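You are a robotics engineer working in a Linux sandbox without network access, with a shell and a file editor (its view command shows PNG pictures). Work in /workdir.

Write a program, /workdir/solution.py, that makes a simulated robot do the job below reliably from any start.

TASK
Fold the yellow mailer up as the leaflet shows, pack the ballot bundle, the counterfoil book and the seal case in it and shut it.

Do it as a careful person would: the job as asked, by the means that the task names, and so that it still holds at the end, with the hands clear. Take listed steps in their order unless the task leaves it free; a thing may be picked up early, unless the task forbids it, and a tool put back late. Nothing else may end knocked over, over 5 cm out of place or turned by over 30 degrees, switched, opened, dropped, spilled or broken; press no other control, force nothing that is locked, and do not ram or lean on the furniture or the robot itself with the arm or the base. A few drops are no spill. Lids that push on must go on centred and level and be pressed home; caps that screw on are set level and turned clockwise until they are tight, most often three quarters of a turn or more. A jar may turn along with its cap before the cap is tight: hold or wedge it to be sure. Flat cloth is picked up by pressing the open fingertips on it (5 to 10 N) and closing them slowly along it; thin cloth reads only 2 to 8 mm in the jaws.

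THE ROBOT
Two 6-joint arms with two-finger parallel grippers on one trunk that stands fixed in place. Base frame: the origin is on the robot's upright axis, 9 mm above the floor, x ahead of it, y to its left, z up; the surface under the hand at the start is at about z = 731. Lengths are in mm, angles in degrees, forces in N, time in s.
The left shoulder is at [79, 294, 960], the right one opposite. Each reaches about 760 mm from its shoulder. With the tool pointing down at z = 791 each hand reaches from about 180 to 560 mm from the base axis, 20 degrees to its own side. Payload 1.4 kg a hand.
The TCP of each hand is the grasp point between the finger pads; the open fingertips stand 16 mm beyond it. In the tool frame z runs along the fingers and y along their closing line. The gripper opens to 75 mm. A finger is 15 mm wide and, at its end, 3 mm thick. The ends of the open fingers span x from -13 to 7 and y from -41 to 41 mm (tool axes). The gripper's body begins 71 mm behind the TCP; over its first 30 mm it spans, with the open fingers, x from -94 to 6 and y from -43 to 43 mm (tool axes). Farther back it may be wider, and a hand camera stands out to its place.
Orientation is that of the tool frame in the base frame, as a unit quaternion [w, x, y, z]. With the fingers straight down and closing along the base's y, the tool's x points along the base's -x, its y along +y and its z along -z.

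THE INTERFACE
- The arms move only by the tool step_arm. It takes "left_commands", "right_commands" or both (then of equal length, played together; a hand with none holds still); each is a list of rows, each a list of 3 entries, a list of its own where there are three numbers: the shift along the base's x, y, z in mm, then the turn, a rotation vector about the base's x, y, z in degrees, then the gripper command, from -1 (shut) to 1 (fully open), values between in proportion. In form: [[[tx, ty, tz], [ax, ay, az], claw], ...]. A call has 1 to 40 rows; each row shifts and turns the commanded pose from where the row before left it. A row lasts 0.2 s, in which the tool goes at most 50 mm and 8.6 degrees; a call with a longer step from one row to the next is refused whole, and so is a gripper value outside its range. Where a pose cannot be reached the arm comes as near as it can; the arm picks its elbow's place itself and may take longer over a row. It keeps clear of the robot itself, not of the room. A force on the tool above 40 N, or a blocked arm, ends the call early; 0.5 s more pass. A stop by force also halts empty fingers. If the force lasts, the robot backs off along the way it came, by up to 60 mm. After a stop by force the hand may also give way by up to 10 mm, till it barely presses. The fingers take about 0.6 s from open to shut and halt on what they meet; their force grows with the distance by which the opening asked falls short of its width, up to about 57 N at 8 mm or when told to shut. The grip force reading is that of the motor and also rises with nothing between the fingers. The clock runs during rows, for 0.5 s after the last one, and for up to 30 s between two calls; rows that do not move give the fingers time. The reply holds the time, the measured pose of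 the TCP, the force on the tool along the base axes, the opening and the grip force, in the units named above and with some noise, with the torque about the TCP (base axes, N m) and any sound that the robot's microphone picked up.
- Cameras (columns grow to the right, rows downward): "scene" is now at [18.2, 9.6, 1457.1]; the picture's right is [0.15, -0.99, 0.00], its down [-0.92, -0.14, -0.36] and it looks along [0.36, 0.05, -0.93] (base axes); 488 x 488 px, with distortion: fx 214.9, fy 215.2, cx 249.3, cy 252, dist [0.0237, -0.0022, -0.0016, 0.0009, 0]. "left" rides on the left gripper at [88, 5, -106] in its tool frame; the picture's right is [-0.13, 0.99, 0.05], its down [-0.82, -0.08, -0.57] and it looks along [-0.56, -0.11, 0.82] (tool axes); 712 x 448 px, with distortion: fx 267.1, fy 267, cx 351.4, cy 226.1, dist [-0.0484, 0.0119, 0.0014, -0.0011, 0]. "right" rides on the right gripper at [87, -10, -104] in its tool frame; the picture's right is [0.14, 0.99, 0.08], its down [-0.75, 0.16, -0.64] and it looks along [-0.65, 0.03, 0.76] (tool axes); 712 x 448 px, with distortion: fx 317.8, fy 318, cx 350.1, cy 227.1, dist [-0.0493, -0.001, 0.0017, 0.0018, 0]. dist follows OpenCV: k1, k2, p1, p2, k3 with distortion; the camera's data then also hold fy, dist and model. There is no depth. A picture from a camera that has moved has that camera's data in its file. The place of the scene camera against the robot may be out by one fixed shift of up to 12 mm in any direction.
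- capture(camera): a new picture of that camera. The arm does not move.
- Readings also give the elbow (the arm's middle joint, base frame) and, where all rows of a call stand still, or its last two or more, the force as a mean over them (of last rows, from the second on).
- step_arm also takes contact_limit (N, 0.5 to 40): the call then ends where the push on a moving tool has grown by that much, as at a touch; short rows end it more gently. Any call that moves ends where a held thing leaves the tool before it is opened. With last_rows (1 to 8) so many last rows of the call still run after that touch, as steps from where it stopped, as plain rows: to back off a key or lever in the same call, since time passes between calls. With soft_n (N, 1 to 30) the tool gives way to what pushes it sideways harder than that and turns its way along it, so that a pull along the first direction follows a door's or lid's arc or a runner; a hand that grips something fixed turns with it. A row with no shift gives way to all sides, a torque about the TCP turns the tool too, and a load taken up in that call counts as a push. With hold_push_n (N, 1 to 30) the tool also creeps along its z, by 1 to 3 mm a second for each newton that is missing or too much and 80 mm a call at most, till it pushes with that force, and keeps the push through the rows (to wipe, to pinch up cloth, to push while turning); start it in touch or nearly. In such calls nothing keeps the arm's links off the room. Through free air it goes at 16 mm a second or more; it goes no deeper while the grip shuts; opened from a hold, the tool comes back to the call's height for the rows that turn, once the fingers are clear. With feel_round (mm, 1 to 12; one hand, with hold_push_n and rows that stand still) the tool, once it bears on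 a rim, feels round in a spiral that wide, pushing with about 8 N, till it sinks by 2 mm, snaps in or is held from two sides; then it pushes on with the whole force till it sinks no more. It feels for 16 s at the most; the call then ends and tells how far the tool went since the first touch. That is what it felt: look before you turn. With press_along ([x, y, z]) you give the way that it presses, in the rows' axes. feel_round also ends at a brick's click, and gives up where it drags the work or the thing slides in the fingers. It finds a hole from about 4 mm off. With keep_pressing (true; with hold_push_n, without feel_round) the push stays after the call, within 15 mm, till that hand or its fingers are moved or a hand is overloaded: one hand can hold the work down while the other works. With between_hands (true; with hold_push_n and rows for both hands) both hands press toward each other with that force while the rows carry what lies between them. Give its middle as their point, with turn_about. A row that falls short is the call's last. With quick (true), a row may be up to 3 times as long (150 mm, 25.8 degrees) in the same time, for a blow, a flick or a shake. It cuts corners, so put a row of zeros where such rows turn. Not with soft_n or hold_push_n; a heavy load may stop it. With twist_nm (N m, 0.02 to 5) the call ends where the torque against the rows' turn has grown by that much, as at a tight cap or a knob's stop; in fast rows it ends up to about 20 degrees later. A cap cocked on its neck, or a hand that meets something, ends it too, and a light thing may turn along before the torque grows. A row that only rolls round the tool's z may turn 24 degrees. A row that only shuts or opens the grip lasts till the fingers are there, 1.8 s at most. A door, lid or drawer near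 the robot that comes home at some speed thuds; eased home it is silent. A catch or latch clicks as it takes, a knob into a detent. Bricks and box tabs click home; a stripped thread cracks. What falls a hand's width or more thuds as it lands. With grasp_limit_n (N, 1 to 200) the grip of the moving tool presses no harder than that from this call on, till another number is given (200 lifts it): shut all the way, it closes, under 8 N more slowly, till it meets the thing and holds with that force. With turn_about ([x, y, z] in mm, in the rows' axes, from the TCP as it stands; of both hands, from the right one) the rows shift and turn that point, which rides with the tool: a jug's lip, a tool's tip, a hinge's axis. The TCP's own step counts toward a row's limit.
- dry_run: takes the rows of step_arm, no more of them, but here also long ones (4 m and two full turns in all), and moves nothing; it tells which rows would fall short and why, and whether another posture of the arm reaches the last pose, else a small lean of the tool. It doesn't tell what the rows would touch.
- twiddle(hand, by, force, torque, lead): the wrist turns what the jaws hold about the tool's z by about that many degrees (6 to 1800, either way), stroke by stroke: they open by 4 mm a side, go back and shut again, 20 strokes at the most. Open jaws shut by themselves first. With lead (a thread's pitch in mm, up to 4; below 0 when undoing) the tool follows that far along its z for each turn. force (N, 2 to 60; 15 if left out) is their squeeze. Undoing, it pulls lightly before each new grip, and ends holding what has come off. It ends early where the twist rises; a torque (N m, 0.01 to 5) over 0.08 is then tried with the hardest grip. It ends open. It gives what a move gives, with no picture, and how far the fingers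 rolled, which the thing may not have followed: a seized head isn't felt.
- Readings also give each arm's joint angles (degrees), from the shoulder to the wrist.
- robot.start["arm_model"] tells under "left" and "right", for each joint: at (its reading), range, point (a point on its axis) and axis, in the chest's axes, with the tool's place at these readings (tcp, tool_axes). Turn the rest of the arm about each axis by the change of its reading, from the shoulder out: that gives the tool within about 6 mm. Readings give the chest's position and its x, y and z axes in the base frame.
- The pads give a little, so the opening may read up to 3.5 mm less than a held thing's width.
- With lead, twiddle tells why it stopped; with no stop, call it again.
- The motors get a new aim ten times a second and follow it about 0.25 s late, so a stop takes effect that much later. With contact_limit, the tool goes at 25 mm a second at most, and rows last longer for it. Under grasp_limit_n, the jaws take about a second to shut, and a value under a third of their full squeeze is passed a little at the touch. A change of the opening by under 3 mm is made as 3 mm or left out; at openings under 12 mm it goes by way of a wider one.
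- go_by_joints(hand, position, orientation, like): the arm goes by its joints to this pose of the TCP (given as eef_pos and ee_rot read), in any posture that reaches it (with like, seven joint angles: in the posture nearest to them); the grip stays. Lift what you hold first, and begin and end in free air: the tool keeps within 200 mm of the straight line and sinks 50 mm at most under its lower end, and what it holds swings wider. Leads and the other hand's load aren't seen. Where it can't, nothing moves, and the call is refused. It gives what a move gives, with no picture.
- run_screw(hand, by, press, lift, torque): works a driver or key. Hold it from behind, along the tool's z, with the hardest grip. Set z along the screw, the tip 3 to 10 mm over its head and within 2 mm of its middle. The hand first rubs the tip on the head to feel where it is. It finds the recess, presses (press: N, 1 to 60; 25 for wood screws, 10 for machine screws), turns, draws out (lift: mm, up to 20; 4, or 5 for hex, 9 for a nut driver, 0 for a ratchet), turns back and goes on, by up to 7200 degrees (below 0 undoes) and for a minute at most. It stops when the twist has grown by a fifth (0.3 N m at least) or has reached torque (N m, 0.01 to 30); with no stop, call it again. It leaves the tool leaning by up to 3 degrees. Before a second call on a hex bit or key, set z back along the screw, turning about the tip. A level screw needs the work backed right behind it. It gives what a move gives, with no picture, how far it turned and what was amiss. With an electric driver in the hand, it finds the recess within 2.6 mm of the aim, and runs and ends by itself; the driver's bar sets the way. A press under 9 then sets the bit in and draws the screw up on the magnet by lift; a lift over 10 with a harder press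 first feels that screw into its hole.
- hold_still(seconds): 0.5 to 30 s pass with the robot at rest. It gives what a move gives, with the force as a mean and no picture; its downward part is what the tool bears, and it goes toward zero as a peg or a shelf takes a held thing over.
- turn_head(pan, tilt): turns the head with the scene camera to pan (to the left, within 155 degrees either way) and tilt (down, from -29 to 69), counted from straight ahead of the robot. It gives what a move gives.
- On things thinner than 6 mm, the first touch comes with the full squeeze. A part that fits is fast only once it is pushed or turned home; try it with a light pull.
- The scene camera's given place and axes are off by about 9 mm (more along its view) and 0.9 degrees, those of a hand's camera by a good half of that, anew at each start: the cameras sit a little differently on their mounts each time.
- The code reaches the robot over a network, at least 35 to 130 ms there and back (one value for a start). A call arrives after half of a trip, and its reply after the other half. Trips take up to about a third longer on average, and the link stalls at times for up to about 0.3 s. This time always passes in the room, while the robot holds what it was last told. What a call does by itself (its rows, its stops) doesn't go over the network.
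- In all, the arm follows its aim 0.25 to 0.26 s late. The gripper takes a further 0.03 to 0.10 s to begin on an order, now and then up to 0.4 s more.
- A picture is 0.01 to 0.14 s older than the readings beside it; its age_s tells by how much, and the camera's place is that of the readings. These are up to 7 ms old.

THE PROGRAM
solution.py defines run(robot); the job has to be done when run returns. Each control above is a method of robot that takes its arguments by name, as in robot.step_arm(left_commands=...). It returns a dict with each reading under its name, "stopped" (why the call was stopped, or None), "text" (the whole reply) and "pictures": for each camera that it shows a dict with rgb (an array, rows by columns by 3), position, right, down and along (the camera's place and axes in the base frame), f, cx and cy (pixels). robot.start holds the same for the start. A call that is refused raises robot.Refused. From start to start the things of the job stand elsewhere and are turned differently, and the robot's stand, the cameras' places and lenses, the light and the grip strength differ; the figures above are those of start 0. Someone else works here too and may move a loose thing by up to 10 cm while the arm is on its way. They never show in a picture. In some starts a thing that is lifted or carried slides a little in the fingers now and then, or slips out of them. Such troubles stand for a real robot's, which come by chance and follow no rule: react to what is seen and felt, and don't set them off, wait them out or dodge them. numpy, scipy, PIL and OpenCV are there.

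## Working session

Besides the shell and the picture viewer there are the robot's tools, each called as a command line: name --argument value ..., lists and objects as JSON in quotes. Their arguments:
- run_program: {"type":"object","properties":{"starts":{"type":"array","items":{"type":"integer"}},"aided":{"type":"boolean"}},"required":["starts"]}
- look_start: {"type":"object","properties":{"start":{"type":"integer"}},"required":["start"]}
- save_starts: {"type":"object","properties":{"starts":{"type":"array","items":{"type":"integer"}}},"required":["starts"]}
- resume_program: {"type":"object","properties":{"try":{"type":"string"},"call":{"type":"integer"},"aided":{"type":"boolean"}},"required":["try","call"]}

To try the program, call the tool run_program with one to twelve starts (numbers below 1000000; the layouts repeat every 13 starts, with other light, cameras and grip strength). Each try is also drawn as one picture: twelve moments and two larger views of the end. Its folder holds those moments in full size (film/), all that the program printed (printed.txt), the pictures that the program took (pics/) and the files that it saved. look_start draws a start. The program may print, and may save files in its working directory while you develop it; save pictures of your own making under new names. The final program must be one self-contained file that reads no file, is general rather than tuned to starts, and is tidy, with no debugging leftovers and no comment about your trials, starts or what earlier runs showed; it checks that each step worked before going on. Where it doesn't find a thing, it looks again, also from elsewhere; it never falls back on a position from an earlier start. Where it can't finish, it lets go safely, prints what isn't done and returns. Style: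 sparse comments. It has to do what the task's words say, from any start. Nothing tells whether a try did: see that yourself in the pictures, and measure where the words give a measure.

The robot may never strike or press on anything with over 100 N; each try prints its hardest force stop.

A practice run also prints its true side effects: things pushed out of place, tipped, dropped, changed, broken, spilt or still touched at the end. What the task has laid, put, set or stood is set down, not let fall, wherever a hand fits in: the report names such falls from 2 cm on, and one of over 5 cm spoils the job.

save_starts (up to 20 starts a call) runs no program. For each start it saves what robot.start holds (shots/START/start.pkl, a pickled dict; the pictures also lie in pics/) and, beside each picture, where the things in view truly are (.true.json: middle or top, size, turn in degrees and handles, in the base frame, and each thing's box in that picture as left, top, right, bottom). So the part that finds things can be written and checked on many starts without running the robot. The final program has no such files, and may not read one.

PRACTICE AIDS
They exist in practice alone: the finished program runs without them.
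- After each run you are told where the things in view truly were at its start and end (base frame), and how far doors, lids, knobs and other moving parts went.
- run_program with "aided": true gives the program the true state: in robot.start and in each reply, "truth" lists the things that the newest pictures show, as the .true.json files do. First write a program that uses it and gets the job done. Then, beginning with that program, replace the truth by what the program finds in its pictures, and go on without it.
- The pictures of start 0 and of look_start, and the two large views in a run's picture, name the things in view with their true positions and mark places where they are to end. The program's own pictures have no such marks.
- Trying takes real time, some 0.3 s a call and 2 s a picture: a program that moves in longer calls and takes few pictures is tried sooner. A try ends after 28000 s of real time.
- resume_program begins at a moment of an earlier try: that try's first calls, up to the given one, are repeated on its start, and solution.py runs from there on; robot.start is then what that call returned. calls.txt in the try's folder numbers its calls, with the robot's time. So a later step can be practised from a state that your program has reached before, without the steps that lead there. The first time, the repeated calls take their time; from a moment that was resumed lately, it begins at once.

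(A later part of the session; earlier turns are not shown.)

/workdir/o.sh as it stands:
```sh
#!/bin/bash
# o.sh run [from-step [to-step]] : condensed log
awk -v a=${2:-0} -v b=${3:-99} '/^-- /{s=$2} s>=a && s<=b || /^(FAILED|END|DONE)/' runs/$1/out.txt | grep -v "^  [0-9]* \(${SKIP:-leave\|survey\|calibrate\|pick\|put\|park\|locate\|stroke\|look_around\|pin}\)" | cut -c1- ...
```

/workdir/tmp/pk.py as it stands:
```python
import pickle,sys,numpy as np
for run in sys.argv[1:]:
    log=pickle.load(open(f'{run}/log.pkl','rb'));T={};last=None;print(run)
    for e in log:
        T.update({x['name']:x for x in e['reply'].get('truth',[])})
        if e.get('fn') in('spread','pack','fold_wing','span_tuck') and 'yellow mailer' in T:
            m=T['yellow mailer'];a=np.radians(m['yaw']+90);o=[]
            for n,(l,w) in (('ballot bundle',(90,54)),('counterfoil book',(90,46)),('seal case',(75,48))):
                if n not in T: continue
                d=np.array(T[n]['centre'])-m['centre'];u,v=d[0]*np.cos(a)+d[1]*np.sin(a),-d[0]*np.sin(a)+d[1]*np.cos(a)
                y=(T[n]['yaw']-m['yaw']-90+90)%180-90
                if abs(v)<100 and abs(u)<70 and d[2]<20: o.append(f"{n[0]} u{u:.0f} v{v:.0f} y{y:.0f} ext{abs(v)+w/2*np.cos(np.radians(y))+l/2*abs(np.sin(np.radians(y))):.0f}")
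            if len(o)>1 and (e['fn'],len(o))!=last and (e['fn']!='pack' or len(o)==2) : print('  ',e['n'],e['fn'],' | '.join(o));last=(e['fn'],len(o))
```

resume_program --try "088_start42" --call 358 --aided true

```text
start 42: the program ran to its end; ended at 913 s after 110 calls; force stops 0; side effects: none; picture: runs/089_start42/film.png
truly, at the start (base frame, mm): yellow mailer middle [409.0, -86.0, 744.0], turned -80.0 degrees; ballot bundle middle [350.0, 406.0, 750.0], turned 54.0 degrees; yellow mailer inside top [413.0, -85.0, 745.0], turned -80.0 degrees; counterfoil book middle [287.0, -505.0, 750.0], turned 94.0 degrees; seal case middle [588.0, 281.0, 750.0], turned 7.0 degrees; yellow mailer right front ear middle [332.0, -236.0, 744.0], turned to -0.0 degrees (shut 90.0, open 0.0); yellow mailer right outer wall middle [433.0, -229.0, 744.0], turned to -0.0 degrees (shut 90.0, open 0.0); yellow mailer right wall top middle [440.0, -268.0, 744.0], turned to 0.0 degrees (shut 90.0, open 0.0); yellow mailer front wall middle [308.0, -103.0, 744.0], turned to 0.0 degrees (shut 90.0, open 0.0); yellow mailer right inner wall middle [447.0, -307.0, 744.0], turned to 0.0 degrees (shut 90.0, open 0.0); yellow mailer right back ear middle [532.0, -202.0, 744.0], turned to 0.0 degrees (shut 90.0, open 0.0); yellow mailer back wall middle [511.0, -68.0, 744.0], turned to -0.0 degrees (shut 90.0, open 0.0); yellow mailer left front ear middle [286.0, 30.0, 744.0], turned to -0.0 degrees (shut 90.0, open 0.0); yellow mailer right lid wing middle [632.0, -174.0, 744.0], turned to 0.0 degrees (shut 90.0, open 0.0); yellow mailer left outer wall middle [384.0, 57.0, 744.0], turned to 0.0 degrees (shut 90.0, open 0.0); yellow mailer lid middle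 [610.0, -51.0, 744.0], turned to -0.0 degrees (shut 90.0, open 0.0)
truly, at the end (base frame, mm): yellow mailer middle [405.0, 1.0, 744.0], turned -86.0 degrees; yellow mailer right wall top middle [412.0, -104.0, 817.0], turned to 85.2 degrees (shut 90.0, open 0.0); yellow mailer left wall top middle [397.0, 106.0, 818.0], turned to 78.7 degrees (shut 90.0, open 0.0); yellow mailer right front ear middle [376.0, -106.0, 779.0], turned to 89.6 degrees (shut 90.0, open 0.0); yellow mailer left front ear middle [360.0, 103.0, 779.0], turned to 89.6 degrees (shut 90.0, open 0.0); yellow mailer right outer wall middle [413.0, -107.0, 781.0], turned to 89.6 degrees (shut 90.0, open 0.0); yellow mailer left outer wall middle [397.0, 109.0, 781.0], turned to 89.7 degrees (shut 90.0, open 0.0); yellow mailer right inner wall middle [412.0, -100.0, 781.0], turned to 94.2 degrees (shut 90.0, open 0.0); yellow mailer left inner wall middle [397.0, 102.0, 782.0], turned to 100.6 degrees (shut 90.0, open 0.0); yellow mailer front wall middle [338.0, -4.0, 780.0], turned to 89.3 degrees (shut 90.0, open 0.0); yellow mailer tuck flap middle [341.0, -4.0, 779.0], turned to 88.7 degrees (shut 90.0, open 0.0); yellow mailer lid middle [405.0, 1.0, 815.0], turned to 91.0 degrees (shut 90.0, open 0.0); leaflet middle [760.0, -412.0, 875.0], turned -97.0 degrees
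truly, parts that move: yellow mailer right front ear turns from 90 (shut) to 0 (open) degrees: -0 at the start, -73.2 to 172 on the way, 89.6 at the end; yellow mailer right outer wall turns from 90 (shut) to 0 (open) degrees: -0 at the start, -0 to 90.4 on the way, 89.6 at the end; yellow mailer right wall top turns from 90 (shut) to 0 (open) degrees: 0 at the start, -0.3 to 95 on the way, 85.2 at the end; yellow mailer front wall turns from 90 (shut) to 0 (open) degrees: 0 at the start, 0 to 160 on the way, 89.3 at the end; yellow mailer right inner wall turns from 90 (shut) to 0 (open) degrees: 0 at the start, 0 to 109.4 on the way, 94.2 at the end; yellow mailer right back ear turns from 90 (shut) to 0 (open) degrees: 0 at the start, -29.1 to 166.2 on the way, 89.6 at the end; yellow mailer back wall turns from 90 (shut) to 0 (open) degrees: -0 at the start, -0.9 to 149.3 on the way, 91 at the end; yellow mailer left front ear turns from 90 (shut) to 0 (open) degrees: -0 at the start, -73.2 to 171.9 on the way, 89.6 at the end
```

resume_program --try "088_start44" --call 463 --aided true

```text
start 44: the program ran to its end; ended at 947 s after 21 calls; force stops 0; side effects: none; picture: runs/090_start44/film.png
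truly, at the start (base frame, mm): yellow mailer middle [403.0, -46.0, 750.0], turned -87.0 degrees; ballot bundle middle [501.0, 243.0, 757.0], turned -57.0 degrees; yellow mailer inside top [407.0, -45.0, 752.0], turned -87.0 degrees; counterfoil book middle [681.0, 256.0, 757.0], turned 109.0 degrees; seal case middle [340.0, -484.0, 757.0], turned 71.0 degrees; yellow mailer right front ear middle [308.0, -186.0, 750.0], turned to -0.0 degrees (shut 90.0, open 0.0); yellow mailer front wall middle [300.0, -51.0, 750.0], turned to 0.0 degrees (shut 90.0, open 0.0); yellow mailer right outer wall middle [410.0, -190.0, 750.0], turned to 0.0 degrees (shut 90.0, open 0.0); yellow mailer right wall top middle [412.0, -230.0, 750.0], turned to 0.0 degrees (shut 90.0, open 0.0); yellow mailer left front ear middle [295.0, 84.0, 750.0], turned to -0.0 degrees (shut 90.0, open 0.0); yellow mailer right inner wall middle [414.0, -270.0, 750.0], turned to 0.0 degrees (shut 90.0, open 0.0); yellow mailer right back ear middle [511.0, -175.0, 750.0], turned to 0.0 degrees (shut 90.0, open 0.0); yellow mailer left outer wall middle [396.0, 99.0, 750.0], turned to 0.0 degrees (shut 90.0, open 0.0); yellow mailer back wall middle [506.0, -40.0, 750.0], turned to -0.0 degrees (shut 90.0, open 0.0); yellow mailer left wall top middle [394.0, 139.0, 750.0], turned to 0.0 degrees (shut 90.0, open 0.0); yellow mailer left inner wall middle [392.0, 178.0, 750.0], turned to 0.0 degrees (shut 90.0, open 0.0)
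truly, at the end (base frame, mm): yellow mailer middle [427.0, 8.0, 750.0], turned -86.0 degrees; yellow mailer left wall top middle [420.0, 113.0, 824.0], turned to 83.4 degrees (shut 90.0, open 0.0); yellow mailer right wall top middle [434.0, -97.0, 823.0], turned to 84.3 degrees (shut 90.0, open 0.0); yellow mailer right front ear middle [397.0, -100.0, 786.0], turned to 89.6 degrees (shut 90.0, open 0.0); yellow mailer left front ear middle [383.0, 110.0, 786.0], turned to 89.6 degrees (shut 90.0, open 0.0); yellow mailer left outer wall middle [420.0, 116.0, 787.0], turned to 89.7 degrees (shut 90.0, open 0.0); yellow mailer right outer wall middle [434.0, -101.0, 787.0], turned to 89.7 degrees (shut 90.0, open 0.0); yellow mailer left inner wall middle [420.0, 109.0, 788.0], turned to 96.0 degrees (shut 90.0, open 0.0); yellow mailer right inner wall middle [433.0, -94.0, 788.0], turned to 95.1 degrees (shut 90.0, open 0.0); yellow mailer front wall middle [360.0, 3.0, 786.0], turned to 89.3 degrees (shut 90.0, open 0.0); yellow mailer tuck flap middle [363.0, 4.0, 785.0], turned to 88.4 degrees (shut 90.0, open 0.0); yellow mailer lid middle [427.0, 8.0, 821.0], turned to 91.2 degrees (shut 90.0, open 0.0); leaflet middle [694.0, -433.0, 881.0], turned -100.0 degrees
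truly, parts that move: yellow mailer right front ear turns from 90 (shut) to 0 (open) degrees: -0 at the start, -73.5 to 172 on the way, 89.6 at the end; yellow mailer front wall turns from 90 (shut) to 0 (open) degrees: 0 at the start, 0 to 160.1 on the way, 89.3 at the end; yellow mailer right outer wall turns from 90 (shut) to 0 (open) degrees: 0 at the start, 0 to 90.3 on the way, 89.7 at the end; yellow mailer right wall top turns from 90 (shut) to 0 (open) degrees: 0 at the start, -0.3 to 95.6 on the way, 84.3 at the end; yellow mailer left front ear turns from 90 (shut) to 0 (open) degrees: -0 at the start, -73.5 to 171.9 on the way, 89.6 at the end; yellow mailer right inner wall turns from 90 (shut) to 0 (open) degrees: 0 at the start, 0 to 109.4 on the way, 95.1 at the end; yellow mailer right back ear turns from 90 (shut) to 0 (open) degrees: 0 at the start, -29 to 166 on the way, 89.6 at the end; yellow mailer left outer wall turns from 90 (shut) to 0 (open) degrees: 0 at the start, 0 to 90.4 on the way, 89.7 at the end
```

```bash
cd /workdir; python3 tmp/pk.py runs/089_start42; for r in 089_start42 090_start44; do SKIP='survey\|let_go\|leave\|stroke\|tow\|clamp\|pin' W=150 ./o.sh $r 19 19 | head -20; done
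```

```text
runs/089_start42
   362 spread b u14 v39 y0 ext66 | c u15 v-36 y1 ext60
   372 pack b u17 v61 y-5 ext92 | c u18 v-55 y6 ext83
   391 fold_wing b u16 v61 y-5 ext92 | c u17 v-59 y6 ext87 | s u10 v-6 y0 ext30
   451 span_tuck b u17 v61 y-5 ext92 | c u17 v-59 y5 ext86 | s u11 v-6 y0 ext30
-- 19 shut the lid
 * 450 see 0.99 [412 -2 0] box[-2 2 1] lt=90/79 li=90/101 rt=90/85
  451 span_tuck r[82 44 256]e[0 1 -3]F[-3 2 -1]g70 box[-2 2 1] 
  452 span_tuck r[51 40 170]e[-5 3 -3]F[-1 0 4]g41 l[-53 87 73]e[-3 0 0]F[0 1 8]g0 box[-2 2 1] tuck=136
 * 455 see 0.96 [413 1 1] box[-3 -1 1] lid=2/2 tuck=137/136 lt=90/79 rt=90/85 ri=90/94
  456 lower_lid r[-31 40 87]e[1 3 -4]F[-1 1 6]g41 box[-8 0 2] lid=69 tuck=141
  457 lower_lid l[-3 45 130]e[-1 0 0]F[-1 0 1]g0 box[-8 0 2] 
  458 lower_lid l[-13 45 104]e[-2 5 -2]F[2 0 6]g0 box[-8 0 2] 
  459 lower_lid r[-72 74 114]e[3 -1 2]F[1 0 0]g52 box[-3 -3 4] tuck=103
  460 lower_lid r[-67 251 130]e[-1 -1 -2]F[-1 -1 -1]g0 box[-3 -3 4] 
  462 shut l[-19 45 75]e[2 2 0]F[0 1 12]g0 box[-3 -3 4] lid=91 tuck=89
  463 shut l[-19 45 143]e[2 -2 2]F[0 0 -1]g0 box[-3 -3 4] 
 * 467 see 0.99 [410 -2 4] box[0 0 0] lid=88/91 tuck=86/89 lt=90/79 li=90/101 rt=90/85 ri=90/94
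== 19 call 468 t=913
DONE
END f=89 b=91 lid=91 tuck=89 lfe=90 lbe=90 lo=90 lt=79 li=101 lw=93 rfe=90 rbe=90 ro=90 rt=85 ri=94 rw=92 wall 436
-- 19 shut the lid
 * 466 see 0.99 [411 -2 1] box[0 1 0] lt=90/84 li=90/96 rt=90/84
  467 span_tuck r[81 44 256]e[-3 -1 0]F[1 1 0]g70 box[0 1 0] tuck=41 rw=96
  468 span_tuck r[51 40 170]e[-14 0 10]F[-2 2 10]g42 l[-52 87 73]e[-4 0 -1]F[0 -1 9]g0 box[1 1 0] lid=9 tuck=114
 * 471 see 0.96 [415 1 2] box[-3 -2 -1] lid=8/9 tuck=114/114 lt=90/84 rt=90/84 ri=90/95
  472 lower_lid r[-40 40 91]e[-3 -1 0]F[-2 2 7]g40 box[9 -1 1] lid=72 tuck=112
  473 lower_lid l[-3 45 130]e[-1 0 2]F[-3 1 0]g0 box[9 -1 1] 
  474 lower_lid l[-13 45 104]e[-1 5 -3]F[-1 1 3]g0 box[9 -1 1] lid=75
  475 lower_lid r[-82 74 117]e[-1 0 2]F[1 -1 -2]g51 box[10 -1 2] tuck=100
  476 lower_lid r[-72 249 123]e[0 1 -1]F[-1 0 0]g0 box[10 -1 2] 
  478 shut l[-19 45 75]e[1 6 -2]F[0 2 13]g0 box[10 -1 2] lid=91 tuck=88
  479 shut l[-19 45 143]e[2 0 2]F[0 0 -2]g0 box[10 -1 2] 
 * 483 see 0.99 [423 1 3] box[2 -1 0] lid=89/91 tuck=85/88 lt=90/83 li=90/96 rt=90/84 ri=90/95
== 19 call 484 t=947
DONE
END f=89 b=91 lid=91 tuck=88 lfe=90 lbe=90 lo=90 lt=83 li=96 lw=94 rfe=90 rbe=90 ro=90 rt=84 ri=95 rw=96 wall 73
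```

```bash
cd /workdir && grep -h 'spread\|put [lr]' runs/089_start42/out.txt | cut -c1-120; for s in 27 28; do grep -h 'spread\|put [lr]' runs/088_start$s/out.txt | tail -8 | cut -c1-120; done
```

```text
  362 spread l[17 -4 57]e[0 2 2]F[-1 1 1]g0 box[-1 0 1] f=89 b=90 rbe=90
  363 spread l[17 -4 7]e[1 0 -1]F[0 0 3]g0 box[-1 0 1] 
  364 spread l[17 -4 7]e[1 1 0]F[0 0 1]g55 box[0 -2 1] 
  365 spread l[-63 247 130]e[3 0 -2]F[-1 0 0]g4 box[0 -2 1] 
  376 put l[5 -4 42]e[-2 1 0]F[1 -1 0]g48 box[0 0 1] 
  377 put l[7 -5 6]e[-2 -2 1]F[-1 0 1]g48 box[0 0 1] 
  378 put l[7 -5 6]e[-1 -1 1]F[-1 0 3]g54 box[0 0 1] 
  379 put l[7 -5 106]e[3 -1 3]F[0 0 -1]g54 box[0 0 1] 
  358 spread r[5 4 57]e[-2 1 -3]F[0 0 0]g0 box[1 -1 0] 
  359 spread r[5 4 7]e[-1 0 0]F[0 0 1]g0 box[1 -1 0] 
  360 spread r[5 4 7]e[0 2 0]F[-1 0 2]g54 box[2 0 0] 
  361 spread r[-68 254 136]e[1 0 0]F[-2 0 0]g0 box[2 0 0] 
  372 put r[5 4 42]e[-2 0 -2]F[0 0 1]g48 box[0 -1 0] 
  373 put r[7 4 6]e[-1 0 1]F[-1 1 3]g48 box[0 -1 0] 
  374 put r[7 4 6]e[0 1 1]F[0 1 1]g54 box[1 0 0] 
  375 put r[7 4 106]e[3 -1 2]F[-1 0 -1]g54 box[1 0 0] 
  410 spread l[5 -4 57]e[-4 1 -3]F[-2 0 1]g0 box[1 1 1] 
  411 spread l[5 -4 7]e[-1 -1 0]F[0 -1 1]g0 box[1 1 1] 
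  412 spread l[5 -4 7]e[0 0 -1]F[-1 1 1]g55 box[1 0 1] 
  413 spread l[-62 248 136]e[-1 1 1]F[-1 0 1]g4 box[1 0 1] 
  424 put l[5 -4 42]e[-4 -1 -1]F[0 0 0]g48 box[1 0 1] 
  425 put l[8 -3 6]e[-3 -2 1]F[0 0 3]g48 box[1 0 1] 
  426 put l[8 -3 6]e[-3 -2 1]F[-1 1 2]g54 box[1 0 1] 
  427 put l[8 -3 106]e[0 -3 4]F[-1 0 -1]g54 box[1 0 1] 
```

```bash
cd /workdir && ls && wc -l src/*.py && cat src/pack.py
```

```text
__pycache__
crop.py
exp
fake.py
last.sh
lid.sh
mk.sh
o.sh
old
pics
runs
s.sh
sheet.py
shots
solution.py
src
start0
tmp
v.sh
  153 src/arms.py
   94 src/base.py
  110 src/cam.py
   86 src/card.py
  111 src/dev.py
  202 src/dev0.py
  140 src/eyes.py
   82 src/items.py
  525 src/job.py
  171 src/kin.py
  257 src/pack.py
 1931 total


SHOULDER = {hand: vec(60, 300 * side) for hand, side in SIDE.items()}
PACKING_LEAN = 30


def ease(hand, *aims):
    """How far these aims keep from the joints' ends and from the robot's trunk."""
    margins = []
    for step in aims:
        q, margin = step.joints(hand)
        x, _, z, radius = np.vstack(bulk(q, SIDE[hand], step.grip))[:-14].T
        margins += [margin, np.min(np.hypot(np.maximum(x - 152, 0), np.maximum(abs(z - 825) - 25, 0)) - radius)]
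    return min(margins)


def standing(frame, angles):
    """Points on the edges of all that stands up from the table."""
    places = folded(frame, angles)[RIM[:, 0].astype(int)]
    points = dot(places[:, :3, :3], RIM[:, None, 1:4]) + places[:, :3, 3]
    return points[points[:, 2] > frame[2, 3] + 8]


def room(hand, step, points):
    balls = np.vstack(bulk(step.joints(hand)[0], SIDE[hand], step.grip))[:-14]
    return np.min(norm(points[:, None] - balls[:, :3]) - balls[:, 3], initial=100)


def footprint(name, place):
    return apply(place, vec([1, 1, 0], [1, 0, 0], [1, -1, 0], [0, -1, 0], [-1, -1, 0], [-1, 0, 0], [-1, 1, 0],
                            [0, 1, 0]) * [*ITEMS[name] / 2, 0])


def values_at(cells, points):
    return cells[tuple(np.clip(cell_of(points), 0, np.array(cells.shape) - 1).T)]


def facing(hand, point):
    """A pose at this point that looks away from a hand's shoulder."""
    return pose(point, rz(atan(*(point[:2] - SHOULDER[hand])[::-1])))


def grasp_at(place, lean, grip=75):
    """A grasp at an item's middle or, with the hand stretched far out, at its nearer end."""
    return aim([-3 - 1.5 * max(lean - 42, 0), 0, 5], 0, lean, 0, grip).within(place)


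def best_grasp(place, obstacles, leans=(PACKING_LEAN,), grip=75):
    """Hand, item pose as that hand takes it, and lean of a grasp across an item's width."""
    for lean in leans:
        for hand in sorted(SIDE, key=lambda h: -SIDE[h] * place[1, 3]):
            options = []
            for turned in (place, place @ pose(R=rz(180))):
                path = [grasp_at(turned, lean, grip).but([0, 0, z]) for z in (0, 50, 100)]
                options.append((min(ease(hand, *path), *(room(hand, step, obstacles) + 5 for step in path)), turned))
            margin, turned = max(options, key=lambda option: option[0])
            if margin > 7:
                return hand, turned, lean
    return None


class Packer(Worker):
    """Handles the three items."""

    def __init__(self, robot):
        super().__init__(robot)
        self.items, self.laid, self.packed = {}, set(), {}
        self.top = self.leaflet = self.swept = self.elbowroom = self.carried = None

    @property
    def table(self):
        return self.box.frame[2, 3] - 1.5

    def obstacles(self):
        return standing(self.box.frame, self.box.fold)

    def spot(self, view, name, within=2000):
        """Looks for an item in one view, up to some distance from where it was last."""
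        where = (distance(self.top) < 10) & (distance(self.leaflet) > 20)
        if name in self.items:
            where &= norm(GRID - self.items[name][:2, 3]) < within
        place, clarity = find_item(view, name, self.table, where, ~shadow(self.box.frame, self.box.fold))
        if clarity < 0.12 or view.sees(footprint(name, place) + [0, 0, 16]).mean() < (0.6 if view.camera in SIDE else 1):
            return False
        if clarity < 0.3 and not (name in self.items and norm(place[:3, 3] - self.items[name][:3, 3]) < 15):
            return False
        self.items[name] = place
        return True

    def locate(self, name):
        if self.spot(self.scene, name, 160):
            return
        for outlook in (ASIDE, aim([380, 330, 960], 0, 15), aim([330, 170, 960], 0, 10, 60)):
            self.go(BOTH, outlook, frame=ROOM, rest=1)
            if any(self.spot(self.capture(camera)[0], name) for camera in CAMERAS[::-1]):
                return self.go(BOTH, HOME)
        raise Trouble(f"the {name} is not to be seen")

    def travel(self, hand, *aims, **options):
        """Takes a hand to the first aim by way of a point beside the mailer, and on through the others."""
        start = self.arms.aim[hand]
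        a, b = ((step.tip - self.box.frame[:3, 3] - [50, 0, 0]) * [1, SIDE[hand], 1] for step in (start, aims[0]))
        if a[0] * b[0] < 0 and self.box.fold["back"] > 45:
            share = a[0] / (a[0] - b[0])
            outward = max(300 - a[1] - share * (b[1] - a[1]), 0) * SIDE[hand]
            aims = start.toward(aims[0], share).but([0, outward, 0]), *aims
        self.arms.move({hand: aims}, **options)

    def sweep(self, name):
        """Pushes an item that cannot be grasped toward easy reach, or as nearly that way as a finger can."""
        place, obstacles = self.items[name], self.obstacles()
        hand = "left" if place[1, 3] > 0 else "right"
        toward = unit(vec(430, 350 * SIDE[hand], place[2, 3]) - place[:3, 3])
        for turn, lean, tilt in product((0, 30, -30, 60, -60, 90, -90), (20, 35, 5, 50, -10, 62), (0, -25 * SIDE[hand])):
            way = rz(turn) @ toward
            spot = place[:3, 3] - way * (abs(way @ place[:3, :2]) @ ITEMS[name] / 2 + 20)
            start = aim([0, 0, 7], tilt, lean).within(facing(hand, spot))
            path = [start.but(along * way + [0, 0, up]) for along, up in ((0, 70), (0, 20), (0, 0), (95, 0), (85, 5), (85, 80))]
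            if min(ease(hand, *path), *(room(hand, step, obstacles) for step in path)) > 5:
                self.travel(hand, *path[:2])
                self.arms.move({hand: path[2:]}, mm=10)
                return self.travel(hand, HOME.of(hand))
        raise Trouble(f"the {name} is out of reach")

    def pick(self, name, hand, place, lean, grip=75):
        """Lifts an item after a last look at it from close by."""
        for _ in range(3):
            grasp = grasp_at(place, lean, grip)
            self.travel(hand, grasp.but([0, 0, 110]), grasp.but([0, 0, 55]), rest=1)
            if not self.spot(self.capture(hand)[0], name, 130):
                raise Trouble(f"the {name} is not under the hand")
            seen = max((self.items[name] @ pose(R=rz(turn)) for turn in (0, 180)), key=lambda T: T[:3, 0] @ place[:3, 0])
            moved, place = inv(place) @ seen, seen
            if norm(moved[:3, 3]) < 25 and abs(heading(moved)) < 12:
                break
            if best_grasp(place, self.obstacles(), [lean], grip) is None or ease(hand, grasp_at(place, lean)) < 7:
                raise Trouble(f"the {name} has moved")
        grasp = grasp_at(place, lean, grip)
        self.arms.move({hand: [grasp.but([0, 0, 30])]}, mm=12, rest=1)
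        grasp = grasp.but((grasp.tip - self.arms.at(hand)[:3, 3]) * [0.7, 0.7, 0])
        self.arms.move({hand: [grasp.but([0, 0, 20]), grasp]}, mm=8)
        self.arms.move({hand: [grasp.but(grip=0)]}, rest=5, grasp_limit_n=18)
        self.check_held(name, hand)
        self.carried = name, hand, place, lean
        self.arms.move({hand: [grasp.but([0, 0, 100], 0)]}, mm=20)
        self.check_held(name, hand)

    def check_held(self, name, hand):
        if abs(self.arms.opening(hand) - ITEMS[name][1]) > 4:
            raise Trouble(f"the {name} is not in the hand")

    def put(self, name, hand, place, lean):
        grasp, free = grasp_at(place, lean, 0), ITEMS[name][1] + 6
        self.arms.move({hand: [grasp.but([0, 0, 35])]}, mm=20, rest=1)
        self.check_held(name, hand)
        grasp = grasp.but((grasp.tip - self.arms.at(hand)[:3, 3]) * [0.7, 0.7, 0])
        self.arms.move({hand: [grasp.but([0, 0, -1])]}, mm=8, rest=1)
        self.arms.move({hand: [grasp.but([0, 0, -1], free)]}, rest=3)
        self.arms.move({hand: [grasp.but([0, 0, z], free) for z in (8, 16, 25, 100)]})
        self.items[name], self.carried = place, None

    def let_go(self):
        """An item that is still in the hand is first put back."""
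        if self.carried:
            (name, hand, place, lean), self.carried = self.carried, None
            with suppress(Trouble, self.robot.Refused):
                self.check_held(name, hand)
                now, above = self.arms.aim[hand], grasp_at(place, lean, 0).but([0, 0, 100])
                self.arms.move({hand: [now.but([0, 0, above.tip[2] - now.tip[2]], 0)]}, mm=20)
                self.travel(hand, above, mm=20)
                self.put(name, hand, place, lean)
        super().let_go()

    def handy(self, name, grip=75):
        """A grasp for an item, which is dragged to where there is one."""
        for _ in range(4):
            self.locate(name)
            grasp = best_grasp(self.items[name], self.obstacles(), (PACKING_LEAN, 15, 0, 42, -15, 55), grip)
            if grasp:
                return grasp
            self.sweep(name)
            self.survey()
        raise Trouble(f"the {name} cannot be grasped")

    def parking(self, name, hand, lean, obstacles):
        """A place on the bare table, out of the way of the work, from which an item can be packed."""
        others = cover([footprint(other, place) for other, place in self.items.items() if other != name])
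        free = (distance(others) > 28) & (distance(self.leaflet) > 40) & (distance(~self.top) > 6)
        free &= distance(self.swept | shadow(self.box.frame, self.box.fold)) > 15
        places = [facing(hand, vec(*p, self.table)) for p in GRID[::3, ::3][free[::3, ::3]]]
        places = [place for place in places if values_at(free, footprint(name, place)).all()]
        crowding = distance(distance(self.elbowroom) > 10) + np.maximum(30 - distance(~self.top), 0) / 3

        def cost(place):
            return norm(place[:3, 3] - self.items[name][:3, 3]) + 30 * values_at(crowding, footprint(name, place)).max()

        for place in sorted(places, key=cost):
            paths = [grasp_at(place, a).but([0, 0, z]) for a in (lean, PACKING_LEAN) for z in (0, 100)]
            if all(ease(hand, step) > 12 and room(hand, step, obstacles) > 15 for step in paths):
                return place
        raise Trouble(f"there is no room for the {name}")

    def park(self, name, obstacles):
        hand, place, lean = self.handy(name)
        goal = self.parking(name, hand, lean, obstacles)
        self.pick(name, hand, place, lean)
        self.travel(hand, grasp_at(goal, lean, 0).but([0, 0, 50]), mm=20)
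        self.put(name, hand, goal, lean)
        self.travel(hand, HOME.of(hand))

    def in_box(self, name):
        """An item's pose in the mailer, if it lies there."""
        place = inv(self.box.frame) @ self.items[name]
        return place if abs(place[0, 3]) < 64 and abs(place[1, 3]) < 100 else None

    def is_packed(self, name):
        """An item that fell in or lies askew counts only if it cannot be taken up and laid anew."""
        self.locate(name)
        place = self.in_box(name)
        if place is None:
            return False
        neat = name in self.laid and (abs(footprint(name, place)[:, :2] - [6, 0]) < [60, 90]).all()
        if neat or not best_grasp(self.items[name], self.obstacles(), grip=ITEMS[name][1] + 12):
            self.packed[name] = place[1, 3]
        return name in self.packed

    def pack(self, name):
        """The first two items go to either side, and the last between them."""
        self.laid.discard(name)
        others, inside = list(self.packed.values()), self.in_box(name) is not None
        hand, place, lean = self.handy(name, ITEMS[name][1] + 12 if inside else 75)
        if lean != PACKING_LEAN:
            return self.park(name, self.obstacles())
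        middle = -sum(np.sign(v) * ITEMS[other][1] for other, v in self.packed.items()) / 2 * (len(others) > 1)
        v = max((38 * SIDE[hand], -38 * SIDE[hand], middle), key=lambda v: min((abs(v - w) for w in others), default=0))
        if v == middle and not inside:
            self.spread(hand, middle)
        self.pick(name, hand, place, lean, ITEMS[name][1] + 12 if inside else 75)
        over = grasp_at(pose([-20, v * SIDE[hand], 105]), lean, 0)
        if not inside:
            self.travel(hand, over.but([0, 250, 0]).of(hand).within(self.box.frame), mm=20, rest=1)
        self.check_held(name, hand)
        before = self.box.frame
        if not self.find(self.capture(OTHER[hand], "scene")) or norm(self.box.frame[:3, 3] - before[:3, 3]) > 30:
            raise Trouble("the mailer has moved")
        self.go(hand, over.but([0, 60, 0]), over.but([15, 0, -5]), mm=20)
        self.check_held(name, hand)
        self.put(name, hand, self.box.frame @ pose([8, v, 1.5]), lean)
        self.laid.add(name)
        self.go(hand, over, HOME)

    def spread(self, hand, v):
        middle = aim([17, v * SIDE[hand], 7], 0, 35)
        self.go(hand, middle.but([-32, 0, 110]), middle.but([0, 0, 50]))
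        self.go(hand, middle, mm=8)
        self.go(hand, *[middle.but(grip=grip) for grip in range(15, 56, 5)], rest=1)
        self.go(hand, middle.but(grip=50), middle.but([0, 0, 50], 50), middle.but([-32, 0, 110]), HOME)
```

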